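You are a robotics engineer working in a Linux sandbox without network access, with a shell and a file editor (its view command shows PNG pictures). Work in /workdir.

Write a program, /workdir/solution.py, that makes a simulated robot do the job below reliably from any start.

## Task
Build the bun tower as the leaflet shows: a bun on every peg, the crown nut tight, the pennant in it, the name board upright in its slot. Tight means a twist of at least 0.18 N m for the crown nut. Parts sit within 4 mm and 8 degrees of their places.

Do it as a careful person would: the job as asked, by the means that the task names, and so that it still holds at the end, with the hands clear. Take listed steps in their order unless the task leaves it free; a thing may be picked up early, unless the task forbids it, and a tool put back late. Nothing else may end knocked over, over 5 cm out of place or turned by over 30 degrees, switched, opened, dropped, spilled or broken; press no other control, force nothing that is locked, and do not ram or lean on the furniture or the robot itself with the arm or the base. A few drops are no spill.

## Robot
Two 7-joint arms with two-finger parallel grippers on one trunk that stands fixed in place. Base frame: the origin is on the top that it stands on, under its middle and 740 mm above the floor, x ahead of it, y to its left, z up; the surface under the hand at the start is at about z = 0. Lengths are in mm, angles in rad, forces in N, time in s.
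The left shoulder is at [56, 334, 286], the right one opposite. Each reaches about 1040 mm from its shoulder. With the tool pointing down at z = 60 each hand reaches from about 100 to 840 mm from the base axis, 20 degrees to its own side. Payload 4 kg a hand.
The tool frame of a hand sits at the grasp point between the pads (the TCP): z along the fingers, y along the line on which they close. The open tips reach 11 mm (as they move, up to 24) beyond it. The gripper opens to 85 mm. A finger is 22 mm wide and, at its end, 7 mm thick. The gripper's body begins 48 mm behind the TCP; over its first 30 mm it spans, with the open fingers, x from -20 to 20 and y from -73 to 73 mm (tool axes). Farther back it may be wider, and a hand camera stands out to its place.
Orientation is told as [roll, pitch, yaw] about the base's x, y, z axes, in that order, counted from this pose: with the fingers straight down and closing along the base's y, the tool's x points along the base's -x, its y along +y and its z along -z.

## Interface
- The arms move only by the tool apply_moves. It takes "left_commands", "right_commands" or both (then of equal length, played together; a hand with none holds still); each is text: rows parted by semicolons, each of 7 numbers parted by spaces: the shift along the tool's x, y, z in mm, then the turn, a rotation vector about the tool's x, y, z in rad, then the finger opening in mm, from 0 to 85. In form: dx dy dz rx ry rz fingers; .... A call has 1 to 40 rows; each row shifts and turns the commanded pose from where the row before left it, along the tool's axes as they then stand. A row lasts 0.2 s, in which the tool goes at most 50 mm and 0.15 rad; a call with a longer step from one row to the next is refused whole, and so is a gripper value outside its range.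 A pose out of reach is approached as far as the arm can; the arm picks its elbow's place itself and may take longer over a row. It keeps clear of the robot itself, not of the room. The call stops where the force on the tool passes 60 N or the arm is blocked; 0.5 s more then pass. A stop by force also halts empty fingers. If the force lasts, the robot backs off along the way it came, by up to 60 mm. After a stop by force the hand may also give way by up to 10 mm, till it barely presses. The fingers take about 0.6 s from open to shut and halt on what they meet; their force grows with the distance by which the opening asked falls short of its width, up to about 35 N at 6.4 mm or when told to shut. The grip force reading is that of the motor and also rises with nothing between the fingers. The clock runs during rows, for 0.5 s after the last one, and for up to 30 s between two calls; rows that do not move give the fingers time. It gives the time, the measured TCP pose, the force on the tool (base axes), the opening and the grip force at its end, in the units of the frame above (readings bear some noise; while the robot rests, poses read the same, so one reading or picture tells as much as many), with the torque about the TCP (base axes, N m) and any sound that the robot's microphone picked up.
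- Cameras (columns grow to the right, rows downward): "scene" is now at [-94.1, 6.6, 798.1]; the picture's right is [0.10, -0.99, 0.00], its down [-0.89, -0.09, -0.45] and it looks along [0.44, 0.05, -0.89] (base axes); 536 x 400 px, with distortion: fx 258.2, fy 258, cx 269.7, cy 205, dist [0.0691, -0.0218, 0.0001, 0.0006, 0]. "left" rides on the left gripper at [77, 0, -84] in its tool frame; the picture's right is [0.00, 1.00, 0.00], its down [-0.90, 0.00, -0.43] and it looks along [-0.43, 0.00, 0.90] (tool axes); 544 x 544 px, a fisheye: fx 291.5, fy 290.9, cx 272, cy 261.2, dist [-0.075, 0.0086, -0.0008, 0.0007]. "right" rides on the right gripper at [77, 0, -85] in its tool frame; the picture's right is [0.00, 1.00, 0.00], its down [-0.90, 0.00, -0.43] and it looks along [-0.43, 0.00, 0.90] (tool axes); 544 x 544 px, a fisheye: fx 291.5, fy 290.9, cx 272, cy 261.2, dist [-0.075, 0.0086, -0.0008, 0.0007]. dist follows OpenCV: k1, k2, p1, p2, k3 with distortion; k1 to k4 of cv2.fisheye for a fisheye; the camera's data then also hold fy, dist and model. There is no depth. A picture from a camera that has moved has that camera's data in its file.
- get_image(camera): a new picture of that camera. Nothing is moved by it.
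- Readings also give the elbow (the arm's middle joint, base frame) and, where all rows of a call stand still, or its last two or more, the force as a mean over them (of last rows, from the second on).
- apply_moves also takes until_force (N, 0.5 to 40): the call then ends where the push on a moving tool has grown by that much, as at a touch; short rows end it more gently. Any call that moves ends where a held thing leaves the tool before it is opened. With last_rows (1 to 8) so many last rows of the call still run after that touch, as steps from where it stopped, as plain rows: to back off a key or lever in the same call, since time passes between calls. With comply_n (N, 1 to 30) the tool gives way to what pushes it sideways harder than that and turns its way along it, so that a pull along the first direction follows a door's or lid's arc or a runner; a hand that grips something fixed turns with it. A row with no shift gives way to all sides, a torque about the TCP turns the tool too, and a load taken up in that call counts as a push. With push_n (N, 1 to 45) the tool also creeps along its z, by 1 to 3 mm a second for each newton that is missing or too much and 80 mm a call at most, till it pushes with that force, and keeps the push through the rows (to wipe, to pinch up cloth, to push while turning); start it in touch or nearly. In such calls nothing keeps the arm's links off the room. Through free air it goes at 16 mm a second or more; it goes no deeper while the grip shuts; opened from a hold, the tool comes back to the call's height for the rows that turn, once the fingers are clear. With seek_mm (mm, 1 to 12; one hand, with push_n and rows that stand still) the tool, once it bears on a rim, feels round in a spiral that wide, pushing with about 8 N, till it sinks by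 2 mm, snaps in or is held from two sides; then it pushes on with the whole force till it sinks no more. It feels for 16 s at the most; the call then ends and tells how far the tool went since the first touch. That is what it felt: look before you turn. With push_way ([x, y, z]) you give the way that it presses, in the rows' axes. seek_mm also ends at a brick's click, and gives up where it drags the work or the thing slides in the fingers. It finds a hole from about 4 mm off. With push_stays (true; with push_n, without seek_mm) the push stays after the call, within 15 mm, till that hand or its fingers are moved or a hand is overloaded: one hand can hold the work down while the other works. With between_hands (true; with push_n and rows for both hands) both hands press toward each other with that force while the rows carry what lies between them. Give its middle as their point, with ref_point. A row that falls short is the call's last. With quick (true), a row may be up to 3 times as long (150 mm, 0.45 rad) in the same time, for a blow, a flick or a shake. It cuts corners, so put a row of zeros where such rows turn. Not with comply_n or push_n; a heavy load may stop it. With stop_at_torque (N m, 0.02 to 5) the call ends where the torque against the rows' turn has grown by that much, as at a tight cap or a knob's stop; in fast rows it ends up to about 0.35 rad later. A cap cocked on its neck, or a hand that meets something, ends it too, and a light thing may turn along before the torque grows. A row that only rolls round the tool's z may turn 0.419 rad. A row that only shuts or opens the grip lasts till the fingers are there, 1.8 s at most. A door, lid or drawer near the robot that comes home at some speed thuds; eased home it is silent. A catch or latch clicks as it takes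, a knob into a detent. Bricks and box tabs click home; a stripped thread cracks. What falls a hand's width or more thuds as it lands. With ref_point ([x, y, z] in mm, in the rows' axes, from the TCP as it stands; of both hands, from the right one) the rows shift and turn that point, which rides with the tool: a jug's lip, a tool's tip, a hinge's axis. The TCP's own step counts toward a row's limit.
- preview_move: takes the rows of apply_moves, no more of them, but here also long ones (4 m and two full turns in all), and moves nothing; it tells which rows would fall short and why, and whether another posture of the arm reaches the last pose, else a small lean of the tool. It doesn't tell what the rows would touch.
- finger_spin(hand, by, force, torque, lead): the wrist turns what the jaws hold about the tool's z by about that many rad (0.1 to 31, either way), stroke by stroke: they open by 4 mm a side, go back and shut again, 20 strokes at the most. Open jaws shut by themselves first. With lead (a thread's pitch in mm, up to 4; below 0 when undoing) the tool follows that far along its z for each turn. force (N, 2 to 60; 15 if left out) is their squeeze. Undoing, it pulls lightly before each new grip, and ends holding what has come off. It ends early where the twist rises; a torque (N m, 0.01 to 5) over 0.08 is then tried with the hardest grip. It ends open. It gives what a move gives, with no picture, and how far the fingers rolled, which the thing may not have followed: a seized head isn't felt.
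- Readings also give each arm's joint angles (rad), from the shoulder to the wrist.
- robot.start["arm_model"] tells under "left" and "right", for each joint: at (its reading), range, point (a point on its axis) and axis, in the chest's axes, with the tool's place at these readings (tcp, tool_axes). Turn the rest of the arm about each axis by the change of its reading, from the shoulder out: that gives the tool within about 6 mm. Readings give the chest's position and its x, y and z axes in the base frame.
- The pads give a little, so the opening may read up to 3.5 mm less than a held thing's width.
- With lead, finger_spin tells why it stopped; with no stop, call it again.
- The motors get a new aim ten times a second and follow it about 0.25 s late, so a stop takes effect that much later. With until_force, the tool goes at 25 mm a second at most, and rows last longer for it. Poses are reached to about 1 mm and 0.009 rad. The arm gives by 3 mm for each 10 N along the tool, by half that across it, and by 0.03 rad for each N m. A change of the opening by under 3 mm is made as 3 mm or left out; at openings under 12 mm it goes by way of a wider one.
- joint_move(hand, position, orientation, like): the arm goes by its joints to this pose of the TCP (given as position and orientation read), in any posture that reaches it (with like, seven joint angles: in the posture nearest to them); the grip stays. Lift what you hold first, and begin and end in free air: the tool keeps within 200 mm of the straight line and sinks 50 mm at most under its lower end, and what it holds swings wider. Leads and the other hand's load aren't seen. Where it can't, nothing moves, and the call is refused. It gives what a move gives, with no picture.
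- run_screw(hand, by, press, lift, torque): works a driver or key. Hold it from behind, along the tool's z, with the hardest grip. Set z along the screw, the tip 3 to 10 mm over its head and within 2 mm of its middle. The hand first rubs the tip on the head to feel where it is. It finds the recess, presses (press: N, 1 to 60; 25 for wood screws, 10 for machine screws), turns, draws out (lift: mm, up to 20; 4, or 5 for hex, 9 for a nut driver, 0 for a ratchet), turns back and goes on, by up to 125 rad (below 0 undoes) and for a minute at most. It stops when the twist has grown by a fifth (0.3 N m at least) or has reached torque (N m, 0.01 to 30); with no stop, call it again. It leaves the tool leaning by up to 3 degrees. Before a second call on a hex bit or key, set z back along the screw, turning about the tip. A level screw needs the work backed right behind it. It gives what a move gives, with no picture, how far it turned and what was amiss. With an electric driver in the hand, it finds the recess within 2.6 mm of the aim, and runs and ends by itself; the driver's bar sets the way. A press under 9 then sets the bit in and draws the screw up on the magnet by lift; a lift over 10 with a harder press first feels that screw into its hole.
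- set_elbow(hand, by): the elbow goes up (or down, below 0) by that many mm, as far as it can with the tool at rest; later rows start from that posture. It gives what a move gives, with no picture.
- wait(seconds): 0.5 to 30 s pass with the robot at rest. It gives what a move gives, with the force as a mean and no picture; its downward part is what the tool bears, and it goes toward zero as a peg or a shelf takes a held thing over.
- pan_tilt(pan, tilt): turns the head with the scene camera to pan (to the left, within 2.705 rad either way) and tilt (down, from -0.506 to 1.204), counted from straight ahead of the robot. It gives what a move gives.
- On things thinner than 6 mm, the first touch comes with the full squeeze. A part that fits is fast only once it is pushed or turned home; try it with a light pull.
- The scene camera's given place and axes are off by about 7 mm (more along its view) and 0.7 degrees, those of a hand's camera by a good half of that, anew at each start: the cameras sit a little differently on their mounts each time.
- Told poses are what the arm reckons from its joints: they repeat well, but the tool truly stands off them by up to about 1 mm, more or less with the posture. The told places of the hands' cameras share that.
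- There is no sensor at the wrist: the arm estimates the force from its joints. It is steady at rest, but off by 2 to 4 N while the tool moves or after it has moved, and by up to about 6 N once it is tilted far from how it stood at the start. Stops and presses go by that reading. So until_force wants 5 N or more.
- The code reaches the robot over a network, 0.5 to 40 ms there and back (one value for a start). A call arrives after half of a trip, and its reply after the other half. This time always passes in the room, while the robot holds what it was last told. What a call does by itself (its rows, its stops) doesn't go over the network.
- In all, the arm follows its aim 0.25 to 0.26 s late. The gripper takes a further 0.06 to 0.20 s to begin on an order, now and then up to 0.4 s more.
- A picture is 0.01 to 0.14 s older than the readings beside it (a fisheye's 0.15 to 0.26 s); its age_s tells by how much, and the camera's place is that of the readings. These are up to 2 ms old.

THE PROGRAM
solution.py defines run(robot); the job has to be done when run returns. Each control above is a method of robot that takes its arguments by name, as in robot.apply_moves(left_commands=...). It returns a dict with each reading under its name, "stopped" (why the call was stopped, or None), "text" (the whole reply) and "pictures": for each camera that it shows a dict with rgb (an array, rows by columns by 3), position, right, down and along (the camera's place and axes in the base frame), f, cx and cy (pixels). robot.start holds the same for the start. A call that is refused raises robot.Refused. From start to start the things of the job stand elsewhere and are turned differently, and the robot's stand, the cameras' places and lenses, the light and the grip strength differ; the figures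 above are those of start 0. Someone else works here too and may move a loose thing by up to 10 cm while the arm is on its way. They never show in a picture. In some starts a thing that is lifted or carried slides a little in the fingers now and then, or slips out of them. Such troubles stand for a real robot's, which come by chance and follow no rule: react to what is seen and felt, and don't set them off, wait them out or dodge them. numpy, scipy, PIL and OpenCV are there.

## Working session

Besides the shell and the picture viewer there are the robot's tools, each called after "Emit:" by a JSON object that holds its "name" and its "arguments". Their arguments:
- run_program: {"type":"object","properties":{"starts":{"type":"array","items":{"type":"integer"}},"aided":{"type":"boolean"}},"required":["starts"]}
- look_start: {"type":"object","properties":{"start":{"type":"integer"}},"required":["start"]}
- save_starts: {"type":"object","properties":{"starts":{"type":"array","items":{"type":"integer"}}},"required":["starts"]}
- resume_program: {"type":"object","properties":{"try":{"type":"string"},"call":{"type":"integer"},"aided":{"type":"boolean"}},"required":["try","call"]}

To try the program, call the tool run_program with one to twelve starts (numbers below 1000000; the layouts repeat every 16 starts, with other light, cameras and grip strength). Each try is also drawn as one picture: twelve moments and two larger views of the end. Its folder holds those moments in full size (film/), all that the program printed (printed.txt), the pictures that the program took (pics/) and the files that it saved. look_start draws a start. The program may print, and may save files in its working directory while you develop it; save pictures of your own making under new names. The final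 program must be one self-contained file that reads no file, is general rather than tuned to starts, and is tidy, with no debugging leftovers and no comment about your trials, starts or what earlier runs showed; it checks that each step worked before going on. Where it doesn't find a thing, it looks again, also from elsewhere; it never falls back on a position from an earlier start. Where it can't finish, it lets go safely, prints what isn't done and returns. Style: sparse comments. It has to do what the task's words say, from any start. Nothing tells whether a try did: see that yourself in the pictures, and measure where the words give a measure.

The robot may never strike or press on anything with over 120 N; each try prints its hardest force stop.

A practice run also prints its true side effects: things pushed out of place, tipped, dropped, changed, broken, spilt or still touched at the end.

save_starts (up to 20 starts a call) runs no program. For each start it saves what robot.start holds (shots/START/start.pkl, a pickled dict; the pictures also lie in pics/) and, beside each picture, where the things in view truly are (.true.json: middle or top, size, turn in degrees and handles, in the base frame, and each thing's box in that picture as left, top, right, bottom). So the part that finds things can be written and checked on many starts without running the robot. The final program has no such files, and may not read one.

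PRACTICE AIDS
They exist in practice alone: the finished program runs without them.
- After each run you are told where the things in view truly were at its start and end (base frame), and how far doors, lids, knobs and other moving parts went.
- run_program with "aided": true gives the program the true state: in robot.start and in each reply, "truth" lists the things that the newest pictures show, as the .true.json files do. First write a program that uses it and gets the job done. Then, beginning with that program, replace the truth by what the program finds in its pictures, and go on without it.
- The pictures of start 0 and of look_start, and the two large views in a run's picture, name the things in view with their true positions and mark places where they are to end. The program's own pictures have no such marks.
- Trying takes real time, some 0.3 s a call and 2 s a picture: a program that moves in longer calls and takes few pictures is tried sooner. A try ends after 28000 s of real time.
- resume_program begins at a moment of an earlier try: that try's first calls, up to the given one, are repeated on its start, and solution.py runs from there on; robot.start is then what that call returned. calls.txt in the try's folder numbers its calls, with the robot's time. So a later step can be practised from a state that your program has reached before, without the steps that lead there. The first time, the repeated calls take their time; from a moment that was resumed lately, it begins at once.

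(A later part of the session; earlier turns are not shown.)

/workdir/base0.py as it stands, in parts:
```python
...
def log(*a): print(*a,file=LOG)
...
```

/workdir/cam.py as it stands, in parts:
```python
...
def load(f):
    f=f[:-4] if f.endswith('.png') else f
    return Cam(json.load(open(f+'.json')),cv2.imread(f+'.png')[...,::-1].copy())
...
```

View /workdir/v/a.png

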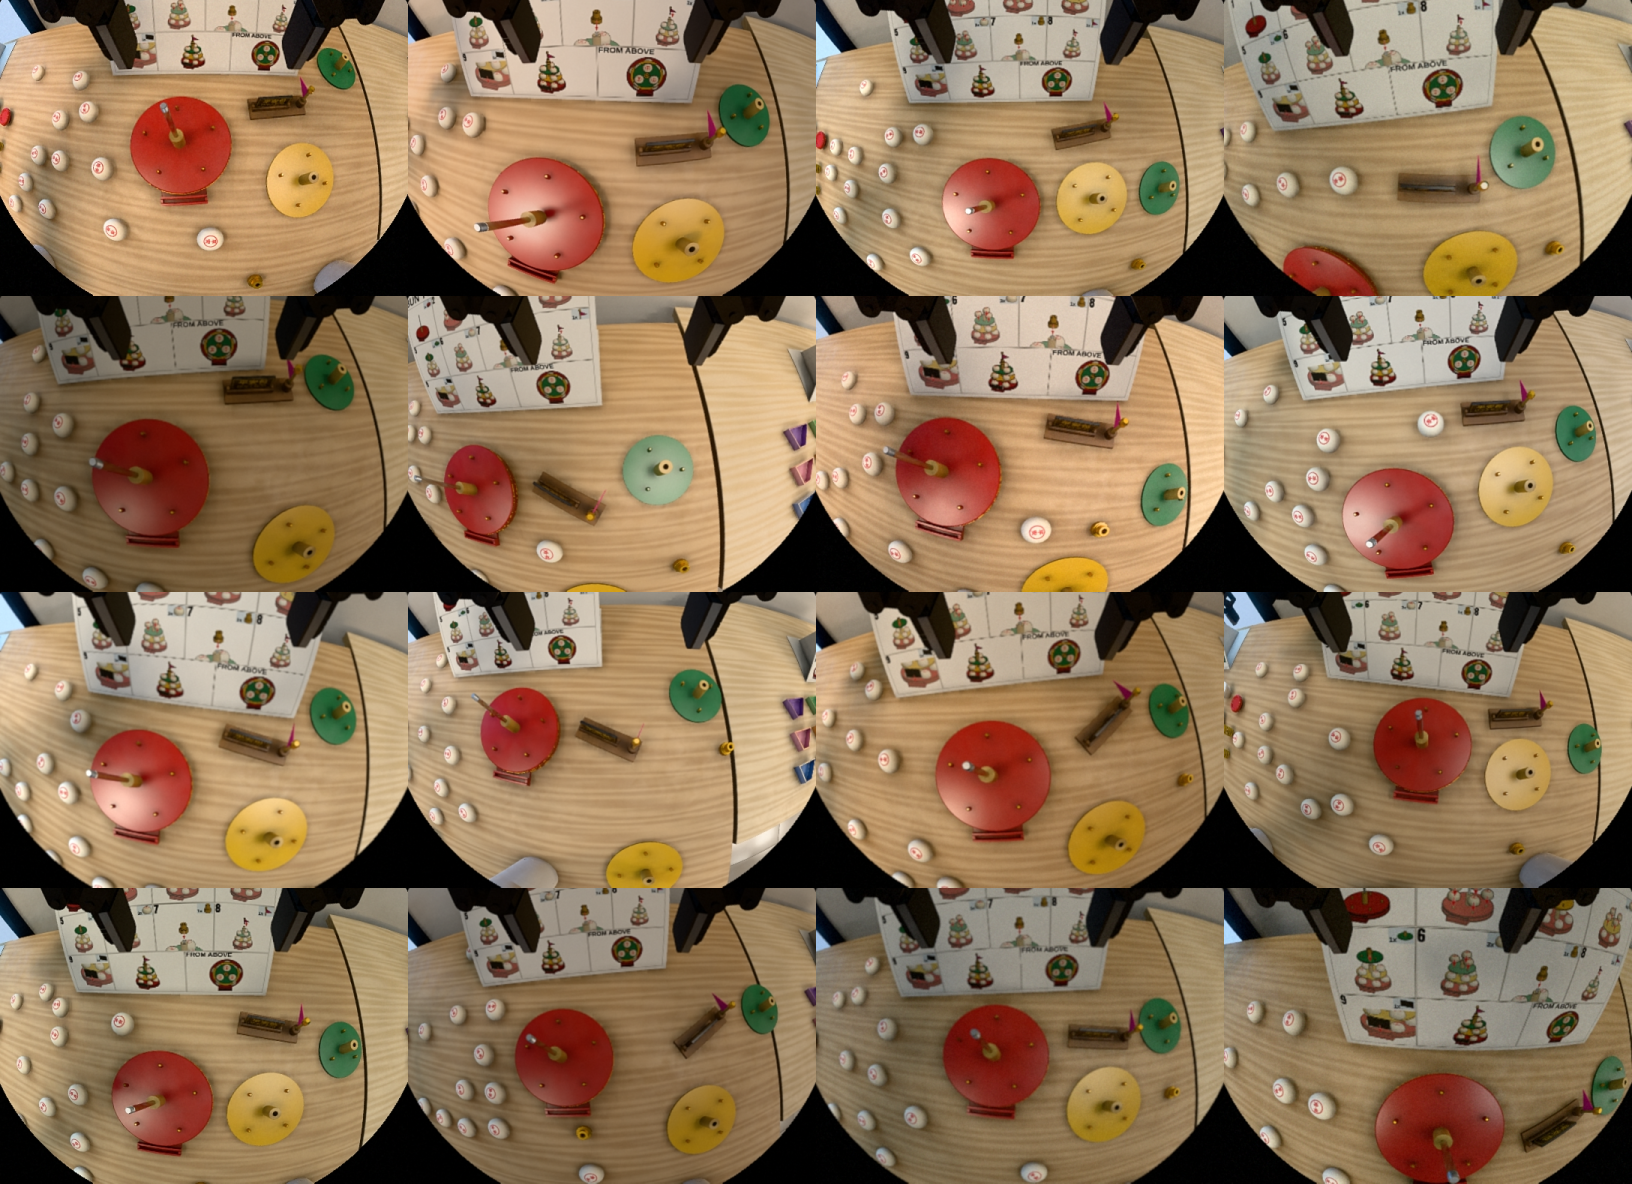

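```bash
cd /workdir; mkdir -p src; cat > src/p1_vision.py <<'E'
class View:
    """One picture with its camera; colours are scaled so that the table's wood reads (1, 1, 1)."""

    def __init__(self, picture, mount=np.zeros(6)):
        axes = np.array([picture[k] for k in ("right", "down", "along")], float).T
        self.told = np.array(picture["position"], float), Rotation.from_matrix(axes).as_matrix()
        self.remount(mount)
        self.focal = np.array([picture["f"], picture.get("fy", picture["f"])])
        self.centre = np.array([picture["cx"], picture["cy"]])
        self.fisheye = picture.get("model") == "fisheye"
        dist = list(picture.get("dist", [0, 0, 0, 0]))
        self.poly = (dist[:4] if self.fisheye else dist[:2])[::-1] + [1.0]
        rgb = cv2.GaussianBlur(np.asarray(picture["rgb"], np.float32), (0, 0), 0.6)
        r, g, b = cv2.split(rgb + 4)
        woody = (r > 70) & (r > 1.08 * g) & (r < 1.5 * g) & (r > 1.45 * b) & (r < 2.3 * b)
        wood = np.median(rgb[woody], axis=0) if woody.sum() > 500 else (185, 152, 110)
        self.colour = rgb / np.float32(wood)
        r, g, b = cv2.split(self.colour)
        self.light = (r + g + b) / 3
        self.field = {"red": r - g, "gold": g - b, "green": g - r, "white": b - r,
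                      "pink": np.minimum(r, b) - g, "dark": -self.light}

    def remount(self, mount):
        position, axes = self.told
        self.position = position + axes @ mount[:3]
        self.axes = axes @ turned(mount[3:] / 1000)

    def project(self, points):
        q = (np.asarray(points, float) - self.position) @ self.axes
        side = np.hypot(q[..., 0], q[..., 1]) + 1e-9
        off = np.minimum(np.arctan2(side, q[..., 2]), 1.5 if self.fisheye else 1.1)
        t = off if self.fisheye else np.tan(off)
        return q[..., :2] * (t * np.polyval(self.poly, t * t) / side)[..., None] * self.focal + self.centre

    def rays(self, pixels):
        x = (np.asarray(pixels, float) - self.centre) / self.focal
        t = d = np.hypot(x[..., 0], x[..., 1]) + 1e-9
        for _ in range(10):
            t = d / np.polyval(self.poly, t * t)
        off = t if self.fisheye else np.arctan(t)
        return np.concatenate([x * (np.sin(off) / d)[..., None], np.cos(off)[..., None]], -1) @ self.axes.T

    def hit(self, pixels, z):
        rays = self.rays(pixels)
        return self.position + rays * ((z - self.position[2]) / np.minimum(rays[..., 2], -1e-3))[..., None]

    def pixel_size(self, point):
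        return np.linalg.norm(point - self.position) / self.focal[0]

    def read(self, image, pixels):
        pixels = np.asarray(pixels, np.float32)
        flat = pixels.reshape(-1, pixels.shape[-2] if pixels.ndim > 1 else 1, 2)
        values = cv2.remap(image, flat, None, cv2.INTER_LINEAR)
        return values.reshape(pixels.shape[:-1] + image.shape[2:])

    def at(self, image, points):
        return self.read(image, self.project(points))

    def mask(self, name):
        r, g, b = cv2.split(self.colour + 0.03)
        u, v = np.log(r / g), np.log(g / b)
        lit = self.light > 0.2
        tests = {"lit": lambda: self.light > 0.28,
                 "wood": lambda: (abs(u) < 0.11) & (u + v > -0.17) & (u + v < 0.3) & (self.light > 0.55),
                 "red": lambda: (u - 0.6 * v > 0.2) & (v > -0.5) & lit,
                 "gold": lambda: (v > 0.2) & (abs(u) < 0.4) & lit,
                 "brass": lambda: (v > 0.75) & (abs(u) < 0.5) & lit,
                 "green": lambda: (u < -0.27) & (v > -0.2) & lit,
                 "white": lambda: (v < -0.06) & (u + v < -0.15) & (u > -0.3) & (self.light > 0.55),
                 "pink": lambda: (u > 0.4) & (v < -0.6) & lit}
        return tests[name]().astype(np.float32)


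def circle(radius, z, count=72):
    a = np.linspace(0, 2 * np.pi, count, endpoint=False)
    return np.c_[radius * np.cos(a), radius * np.sin(a), np.full(count, float(z))]


def lathe(*profile):
    return np.vstack([circle(radius, z) for radius, z in profile])


def box(x, y, z):
    return np.array(list(itertools.product(x, y, z)), float)


def outline(view, points, position, rotation):
    """Evenly spaced points on the silhouette of a convex body, and their outward normals in the picture."""
    world = points @ rotation.T + position
    sight = unit(world.mean(axis=0) - view.position)
    across = unit(np.cross(view.axes[:, 1], sight))
    q = (world - view.position) @ np.array([across, np.cross(sight, across), sight]).T
    hull = cv2.convexHull(np.float32(q[:, :2] / np.maximum(q[:, 2:], 1) * 1000), returnPoints=False)[:, 0]
    hull = np.append(hull, hull[0])
    run = np.r_[0, np.cumsum(np.linalg.norm(np.diff(view.project(world[hull]), axis=0), axis=1))]
    steps = np.linspace(0, run[-1], int(np.clip(run[-1] / 2.5, 24, 200)), endpoint=False)

    def along(shift):
        return np.stack([np.interp((steps + shift) % run[-1], run, points[hull, k]) for k in range(3)], 1)

    tangent = view.project(along(1.5) @ rotation.T + position) - view.project(along(-1.5) @ rotation.T + position)
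    return along(0), unit(tangent[:, ::-1] * (1, -1))


# kind "step": the field is higher inside the silhouette than outside; "line": it peaks on it
Contour = namedtuple("Contour", "points field kind least keep", defaults=("step", 0.1, None))
Fit = namedtuple("Fit", "position rotation share")


def find_edges(view, contour, position, rotation, reach):
    points, normals = outline(view, contour.points, position, rotation)
    if contour.keep:
        kept = contour.keep(points, (view.position - position) @ rotation)
        points, normals = points[kept], normals[kept]
    if not len(points):
        return points, normals, np.zeros((0, 2)), np.zeros(0, bool)
    pixels = view.project(points @ rotation.T + position)
    offsets = np.arange(-reach - 4, reach + 4.1, 0.5)
    probes = pixels[:, None] + normals[:, None] * offsets[:, None]
    profile = view.read(view.field[contour.field], probes)
    if contour.kind == "step":
        strength = -3.2 * ndimage.gaussian_filter1d(profile, 1.6, axis=1, order=1) * 2
    else:
        strength = ndimage.gaussian_filter1d(profile, 1.2, axis=1) - ndimage.gaussian_filter1d(profile, 4, axis=1)
    if contour.field != "dark":
        strength *= ndimage.minimum_filter1d(view.read(view.light, probes), 9, axis=1) > 0.13
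    best = np.argmax((strength * np.exp(-0.5 * (offsets / (1.2 * reach)) ** 2))[:, 7:-7], axis=1) + 7
    rows = np.arange(len(best))
    for _ in range(2):
        best += np.argmax([strength[rows, best + k] for k in (-1, 0, 1)], axis=0) - 1
    before, peak, after = (strength[rows, best + k] for k in (-1, 0, 1))
    shift = offsets[best] + 0.25 * np.clip((before - after) / np.minimum(before - 2 * peak + after, -1e-6), -1, 1)
    return points, normals, pixels + normals * shift[:, None], (peak > contour.least) & (before > 0) & (after > 0)


def fit(view, contours, position, rotation=np.eye(3), slack=(20, 20, 0, 0, 0, 0), axes=np.eye(3), reach=6.0):
    """Pull a body's contours onto the picture. slack: how far it may shift along, and turn about, the axes."""
    slack = np.array(slack, float)
    free = np.flatnonzero(slack)

    def placed(x):
        move = np.zeros(6)
        move[free] = x * slack[free]
        return position + axes @ move[:3], turned(axes @ move[3:]) @ rotation

    x = np.zeros(len(free))
    first = max(reach / view.pixel_size(position), 3.0)
    for span in (first, max(first / 2, 3.0), 3.0, 2.0):
        found = [find_edges(view, contour, *placed(x), span) for contour in contours]
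        points, normals, edges, good = (np.concatenate(part) for part in zip(*found))
        if good.sum() < 6:
            return Fit(position, rotation, 0.0)

        def misses(x):
            p, r = placed(x)
            return ((view.project(points @ r.T + p) - edges) * normals).sum(axis=1)

        miss = misses(x)
        slope = np.stack([(misses(x + 1e-3 * step) - miss) * 1e3 for step in np.eye(len(x))], 1)
        step = np.zeros(len(x))
        for scale in np.geomspace(span / 2, max(span / 6, 0.5), 8):
            weight = good / (1 + ((miss + slope @ step) / scale) ** 2) ** 2
            step = -np.linalg.solve(slope.T * weight @ slope + np.eye(len(x)), slope.T * weight @ miss + x)
        x = x + step
    return Fit(*placed(x), float(np.mean(good & (abs(misses(x)) < 1.0))))
E
cat > src/p0_head.py <<'E'
"""Build the bun tower: buns and tiers in the leaflet's order, then crown nut, pennant and name board."""
import itertools
from collections import namedtuple

import cv2
import numpy as np
from scipy import ndimage
from scipy.optimize import least_squares
from scipy.spatial.transform import Rotation

UP = np.array([0.0, 0.0, 1.0])


def unit(v):
    return v / (np.linalg.norm(v, axis=-1, keepdims=True) + 1e-12)


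def wrap(angle, period=2 * np.pi):
    return (angle + period / 2) % period - period / 2


def turned(vector):
    return Rotation.from_rotvec(vector).as_matrix()


def heading(angle):
    return np.array([np.cos(angle), np.sin(angle), 0.0])


def bearing(v):
    return np.arctan2(v[..., 1], v[..., 0])


def apart(a, b):
    return np.hypot(a[..., 0] - b[..., 0], a[..., 1] - b[..., 1])
E
cat > dv.py <<'E'
import glob,json,pickle,os
for f in sorted(glob.glob('/workdir/src/p[0-8]_*.py')): exec(compile(open(f).read(),f,'exec'),globals())
def pic(f):
    f=f[:-4] if f.endswith('.png') else f
    d=json.load(open(f+'.json')); d['rgb']=cv2.imread(f+'.png')[...,::-1].copy(); return d
def V(f,mount=np.zeros(6)):
    d=pic(f); v=View(d,np.array(mount,float)); v.rgb=d['rgb']; return v
M0=np.array([6.19,2.71,4.37,-6.25,-0.06,0.91])
def overlay(v,sets,centre,half,size=420,pts=False):
    c=v.project(centre); r=max(half/v.pixel_size(centre),8); s=size/(2*r)
    A=np.array([[-s,0,size/2+s*c[0]],[0,-s,size/2+s*c[1]]])
    im=cv2.warpAffine(v.rgb,A,(size,size),flags=cv2.INTER_CUBIC)
    for P,p,R in sets:
        if pts: q=P
        else: q=outline(v,P,p,R)[0]
        for u in v.project(q@R.T+p):
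            u=A@[*u,1]
            if np.all(abs(u)<1e4): cv2.circle(im,(int(round(u[0])),int(round(u[1]))),1 if pts else 0,(0,255,255),-1)
    return im
def save(n,ims,cols=4):
    H=max(i.shape[0] for i in ims);W=max(i.shape[1] for i in ims)
    ims=[cv2.copyMakeBorder(i,0,H-i.shape[0],0,W-i.shape[1],0) for i in ims]
    while len(ims)%cols: ims.append(np.zeros_like(ims[0]))
    cv2.imwrite(n,np.vstack([np.hstack(ims[i:i+cols]) for i in range(0,len(ims),cols)])[...,::-1])
I=np.eye(3)
E
cat > t2.py <<'E'
from dv import *
ims=[]
def show(f,cs,p,half,extra=[],**k):
    v=V('runs/'+f,M0); r=fit(v,cs,np.array(p,float),**k); print(f,r.position.round(2),round(r.share,2))
    ims.append(overlay(v,[(c.points,r.position,r.rotation) for c in cs]+[(e,r.position,r.rotation) for e in extra],r.position+[0,0,cs[0].points[:,2].mean()],half))
BUN=lathe((19,0),(21.5,3),(22.5,7),(22.3,12),(21,17),(18.5,22),(14.5,26.5),(9,29.7),(3,31))
ring=Contour(circle(11.5,28.5),'red','line',.08)
for f in ['006_start0/pics/028_right','006_start0/pics/026_right','004_start0/pics/049_right']:
    if os.path.exists('runs/'+f+'.png'): show(f,[ring],[216,-65,0],32,[BUN],slack=(20,20,0,0,0,0))
NUT=[lathe((14.3,0),(14.3,12)),lathe((9,15),(9,32))]
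for f in ['004_start0/pics/083_right','007_start0/pics/082_right','005_start0/pics/020_right']:
    show(f,[Contour(np.vstack(NUT),'gold')],[112,-149,0],26,NUT+[circle(9,32),circle(5,32),circle(11.5,15)])
BASE=lathe((92,0),(92,24))
for f in ['004_start0/pics/044_right','004_start0/pics/013_right','007_start0/pics/020_right']:
    show(f,[Contour(BASE,'red')],[394,-11,0],125,[circle(92,24),circle(11,70),circle(4,184)])
show('004_start0/pics/072_right',[Contour(lathe((64,0),(64,6)),'green')],[580,-403,0],75,[circle(64,6),circle(11,52),circle(4.3,52)])
show('004_start0/pics/053_right',[Contour(lathe((76,0),(76,6)),'gold')],[315,-244,0],90,[circle(11,52),circle(4.3,52)])
show('007_start0/pics/023_right',[Contour(lathe((76,0),(76,6)),'gold')],[315,-244,0],90,[circle(11,52),circle(4.3,52)])
save('v/a.png',ims)
E
ls runs/006_start0/pics | head -30 | tr '\n' ' '; python3 t2.py
```

```text
000_left.json 000_left.png 000_right.json 000_right.png 000_scene.json 000_scene.png 005_right.json 005_right.png 009_right.json 009_right.png 012_right.json 012_right.png 016_right.json 016_right.png 020_right.json 020_right.png 026_right.json 026_right.png 028_right.json 028_right.png 035_right.json 035_right.png 038_right.json 038_right.png 043_left.json 043_left.png 044_right.json 044_right.png 056_right.json 056_right.png 006_start0/pics/028_right [215.22 -65.2    0.  ] 0.39
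006_start0/pics/026_right [216.45 -63.97   0.  ] 0.48
004_start0/pics/049_right [216.   -64.17   0.  ] 0.54
004_start0/pics/083_right [ 111.49 -149.59    0.  ] 0.42
007_start0/pics/082_right [ 112.   -149.19    0.  ] 0.49
005_start0/pics/020_right [ 112.25 -148.7     0.  ] 0.51
004_start0/pics/044_right [392.13 -11.93   0.  ] 0.71
004_start0/pics/013_right [393.78 -11.23   0.  ] 0.28
007_start0/pics/020_right [392.64 -12.77   0.  ] 0.43
004_start0/pics/072_right [ 582.21 -403.99    0.  ] 0.43
004_start0/pics/053_right [ 312.73 -245.      0.  ] 0.66
007_start0/pics/023_right [ 314.5  -245.06    0.  ] 1.0
```

View /workdir/v/a.png

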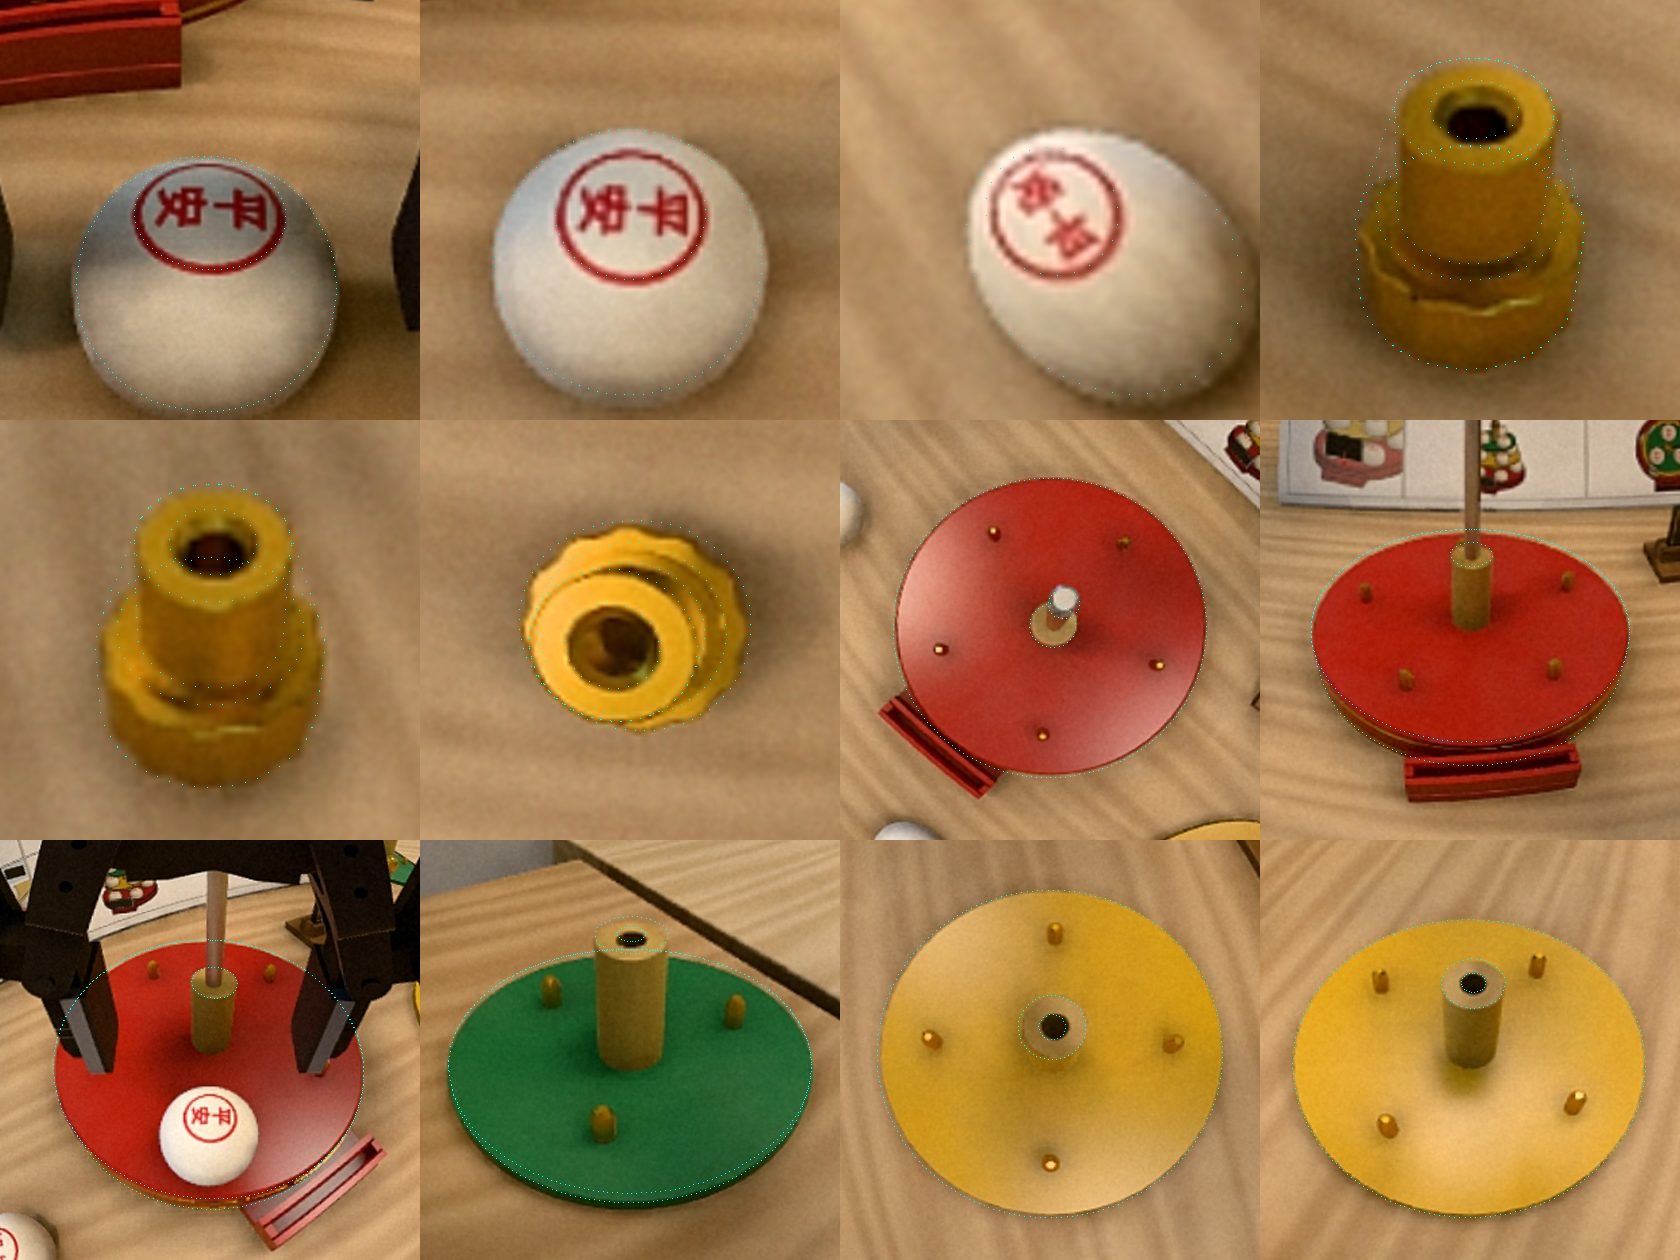

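```bash
cd /workdir && ls && cat src/p0_head.py && cat src/p1_vision.py
```

```text
ba.py
base0.py
cal0.pkl
cam.py
dv.py
g.py
mont.py
pics
runs
shots
solution.py
src
start0
t1.py
t2.py
v
"""Build the bun tower: buns and tiers in the leaflet's order, then crown nut, pennant and name board."""
import itertools
from collections import namedtuple

import cv2
import numpy as np
from scipy import ndimage
from scipy.optimize import least_squares
from scipy.spatial.transform import Rotation

UP = np.array([0.0, 0.0, 1.0])


def unit(v):
    return v / (np.linalg.norm(v, axis=-1, keepdims=True) + 1e-12)


def wrap(angle, period=2 * np.pi):
    return (angle + period / 2) % period - period / 2


def turned(vector):
    return Rotation.from_rotvec(vector).as_matrix()


def heading(angle):
    return np.array([np.cos(angle), np.sin(angle), 0.0])


def bearing(v):
    return np.arctan2(v[..., 1], v[..., 0])


def apart(a, b):
    return np.hypot(a[..., 0] - b[..., 0], a[..., 1] - b[..., 1])
class View:
    """One picture with its camera; colours are scaled so that the table's wood reads (1, 1, 1)."""

    def __init__(self, picture, mount=np.zeros(6)):
        axes = np.array([picture[k] for k in ("right", "down", "along")], float).T
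        self.told = np.array(picture["position"], float), Rotation.from_matrix(axes).as_matrix()
        self.remount(mount)
        self.focal = np.array([picture["f"], picture.get("fy", picture["f"])])
        self.centre = np.array([picture["cx"], picture["cy"]])
        self.fisheye = picture.get("model") == "fisheye"
        dist = list(picture.get("dist", [0, 0, 0, 0]))
        self.poly = (dist[:4] if self.fisheye else dist[:2])[::-1] + [1.0]
        rgb = cv2.GaussianBlur(np.asarray(picture["rgb"], np.float32), (0, 0), 0.6)
        r, g, b = cv2.split(rgb + 4)
        woody = (r > 70) & (r > 1.08 * g) & (r < 1.5 * g) & (r > 1.45 * b) & (r < 2.3 * b)
        wood = np.median(rgb[woody], axis=0) if woody.sum() > 500 else (185, 152, 110)
        self.colour = rgb / np.float32(wood)
        r, g, b = cv2.split(self.colour)
        self.light = (r + g + b) / 3
        self.field = {"red": r - g, "gold": g - b, "green": g - r, "white": b - r,
                      "pink": np.minimum(r, b) - g, "dark": -self.light}

    def remount(self, mount):
        position, axes = self.told
        self.position = position + axes @ mount[:3]
        self.axes = axes @ turned(mount[3:] / 1000)

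    def project(self, points):
        q = (np.asarray(points, float) - self.position) @ self.axes
        side = np.hypot(q[..., 0], q[..., 1]) + 1e-9
        off = np.minimum(np.arctan2(side, q[..., 2]), 1.5 if self.fisheye else 1.1)
        t = off if self.fisheye else np.tan(off)
        return q[..., :2] * (t * np.polyval(self.poly, t * t) / side)[..., None] * self.focal + self.centre

    def rays(self, pixels):
        x = (np.asarray(pixels, float) - self.centre) / self.focal
        t = d = np.hypot(x[..., 0], x[..., 1]) + 1e-9
        for _ in range(10):
            t = d / np.polyval(self.poly, t * t)
        off = t if self.fisheye else np.arctan(t)
        return np.concatenate([x * (np.sin(off) / d)[..., None], np.cos(off)[..., None]], -1) @ self.axes.T

    def hit(self, pixels, z):
        rays = self.rays(pixels)
        return self.position + rays * ((z - self.position[2]) / np.minimum(rays[..., 2], -1e-3))[..., None]

    def pixel_size(self, point):
        return np.linalg.norm(point - self.position) / self.focal[0]

    def read(self, image, pixels):
        pixels = np.asarray(pixels, np.float32)
        flat = pixels.reshape(-1, pixels.shape[-2] if pixels.ndim > 1 else 1, 2)
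        values = cv2.remap(image, flat, None, cv2.INTER_LINEAR)
        return values.reshape(pixels.shape[:-1] + image.shape[2:])

    def at(self, image, points):
        return self.read(image, self.project(points))

    def mask(self, name):
        r, g, b = cv2.split(self.colour + 0.03)
        u, v = np.log(r / g), np.log(g / b)
        lit = self.light > 0.2
        tests = {"lit": lambda: self.light > 0.28,
                 "wood": lambda: (abs(u) < 0.11) & (u + v > -0.17) & (u + v < 0.3) & (self.light > 0.55),
                 "red": lambda: (u - 0.6 * v > 0.2) & (v > -0.5) & lit,
                 "gold": lambda: (v > 0.2) & (abs(u) < 0.4) & lit,
                 "brass": lambda: (v > 0.75) & (abs(u) < 0.5) & lit,
                 "green": lambda: (u < -0.27) & (v > -0.2) & lit,
                 "white": lambda: (v < -0.06) & (u + v < -0.15) & (u > -0.3) & (self.light > 0.55),
                 "pink": lambda: (u > 0.4) & (v < -0.6) & lit}
        return tests[name]().astype(np.float32)


def circle(radius, z, count=72):
    a = np.linspace(0, 2 * np.pi, count, endpoint=False)
    return np.c_[radius * np.cos(a), radius * np.sin(a), np.full(count, float(z))]


def lathe(*profile):
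    return np.vstack([circle(radius, z) for radius, z in profile])


def box(x, y, z):
    return np.array(list(itertools.product(x, y, z)), float)


def outline(view, points, position, rotation):
    """Evenly spaced points on the silhouette of a convex body, and their outward normals in the picture."""
    world = points @ rotation.T + position
    sight = unit(world.mean(axis=0) - view.position)
    across = unit(np.cross(view.axes[:, 1], sight))
    q = (world - view.position) @ np.array([across, np.cross(sight, across), sight]).T
    hull = cv2.convexHull(np.float32(q[:, :2] / np.maximum(q[:, 2:], 1) * 1000), returnPoints=False)[:, 0]
    hull = np.append(hull, hull[0])
    run = np.r_[0, np.cumsum(np.linalg.norm(np.diff(view.project(world[hull]), axis=0), axis=1))]
    steps = np.linspace(0, run[-1], int(np.clip(run[-1] / 2.5, 24, 200)), endpoint=False)

    def along(shift):
        return np.stack([np.interp((steps + shift) % run[-1], run, points[hull, k]) for k in range(3)], 1)

    tangent = view.project(along(1.5) @ rotation.T + position) - view.project(along(-1.5) @ rotation.T + position)
    return along(0), unit(tangent[:, ::-1] * (1, -1))


# kind "step": the field is higher inside the silhouette than outside; "line": it peaks on it
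Contour = namedtuple("Contour", "points field kind least keep", defaults=("step", 0.1, None))
Fit = namedtuple("Fit", "position rotation share")


def find_edges(view, contour, position, rotation, reach):
    points, normals = outline(view, contour.points, position, rotation)
    if contour.keep:
        kept = contour.keep(points, (view.position - position) @ rotation)
        points, normals = points[kept], normals[kept]
    if not len(points):
        return points, normals, np.zeros((0, 2)), np.zeros(0, bool)
    pixels = view.project(points @ rotation.T + position)
    offsets = np.arange(-reach - 4, reach + 4.1, 0.5)
    probes = pixels[:, None] + normals[:, None] * offsets[:, None]
    profile = view.read(view.field[contour.field], probes)
    if contour.kind == "step":
        strength = -3.2 * ndimage.gaussian_filter1d(profile, 1.6, axis=1, order=1) * 2
    else:
        strength = ndimage.gaussian_filter1d(profile, 1.2, axis=1) - ndimage.gaussian_filter1d(profile, 4, axis=1)
    if contour.field != "dark":
        strength *= ndimage.minimum_filter1d(view.read(view.light, probes), 9, axis=1) > 0.13
    best = np.argmax((strength * np.exp(-0.5 * (offsets / (1.2 * reach)) ** 2))[:, 7:-7], axis=1) + 7
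    rows = np.arange(len(best))
    for _ in range(2):
        best += np.argmax([strength[rows, best + k] for k in (-1, 0, 1)], axis=0) - 1
    before, peak, after = (strength[rows, best + k] for k in (-1, 0, 1))
    shift = offsets[best] + 0.25 * np.clip((before - after) / np.minimum(before - 2 * peak + after, -1e-6), -1, 1)
    return points, normals, pixels + normals * shift[:, None], (peak > contour.least) & (before > 0) & (after > 0)


def fit(view, contours, position, rotation=np.eye(3), slack=(20, 20, 0, 0, 0, 0), axes=np.eye(3), reach=6.0):
    """Pull a body's contours onto the picture. slack: how far it may shift along, and turn about, the axes."""
    slack = np.array(slack, float)
    free = np.flatnonzero(slack)

    def placed(x):
        move = np.zeros(6)
        move[free] = x * slack[free]
        return position + axes @ move[:3], turned(axes @ move[3:]) @ rotation

    x = np.zeros(len(free))
    first = max(reach / view.pixel_size(position), 3.0)
    for span in (first, max(first / 2, 3.0), 3.0, 2.0):
        found = [find_edges(view, contour, *placed(x), span) for contour in contours]
        points, normals, edges, good = (np.concatenate(part) for part in zip(*found))
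        if good.sum() < 6:
            return Fit(position, rotation, 0.0)

        def misses(x):
            p, r = placed(x)
            return ((view.project(points @ r.T + p) - edges) * normals).sum(axis=1)

        miss = misses(x)
        slope = np.stack([(misses(x + 1e-3 * step) - miss) * 1e3 for step in np.eye(len(x))], 1)
        step = np.zeros(len(x))
        for scale in np.geomspace(span / 2, max(span / 6, 0.5), 8):
            weight = good / (1 + ((miss + slope @ step) / scale) ** 2) ** 2
            step = -np.linalg.solve(slope.T * weight @ slope + np.eye(len(x)), slope.T * weight @ miss + x)
        x = x + step
    return Fit(*placed(x), float(np.mean(good & (abs(misses(x)) < 1.0))))
```

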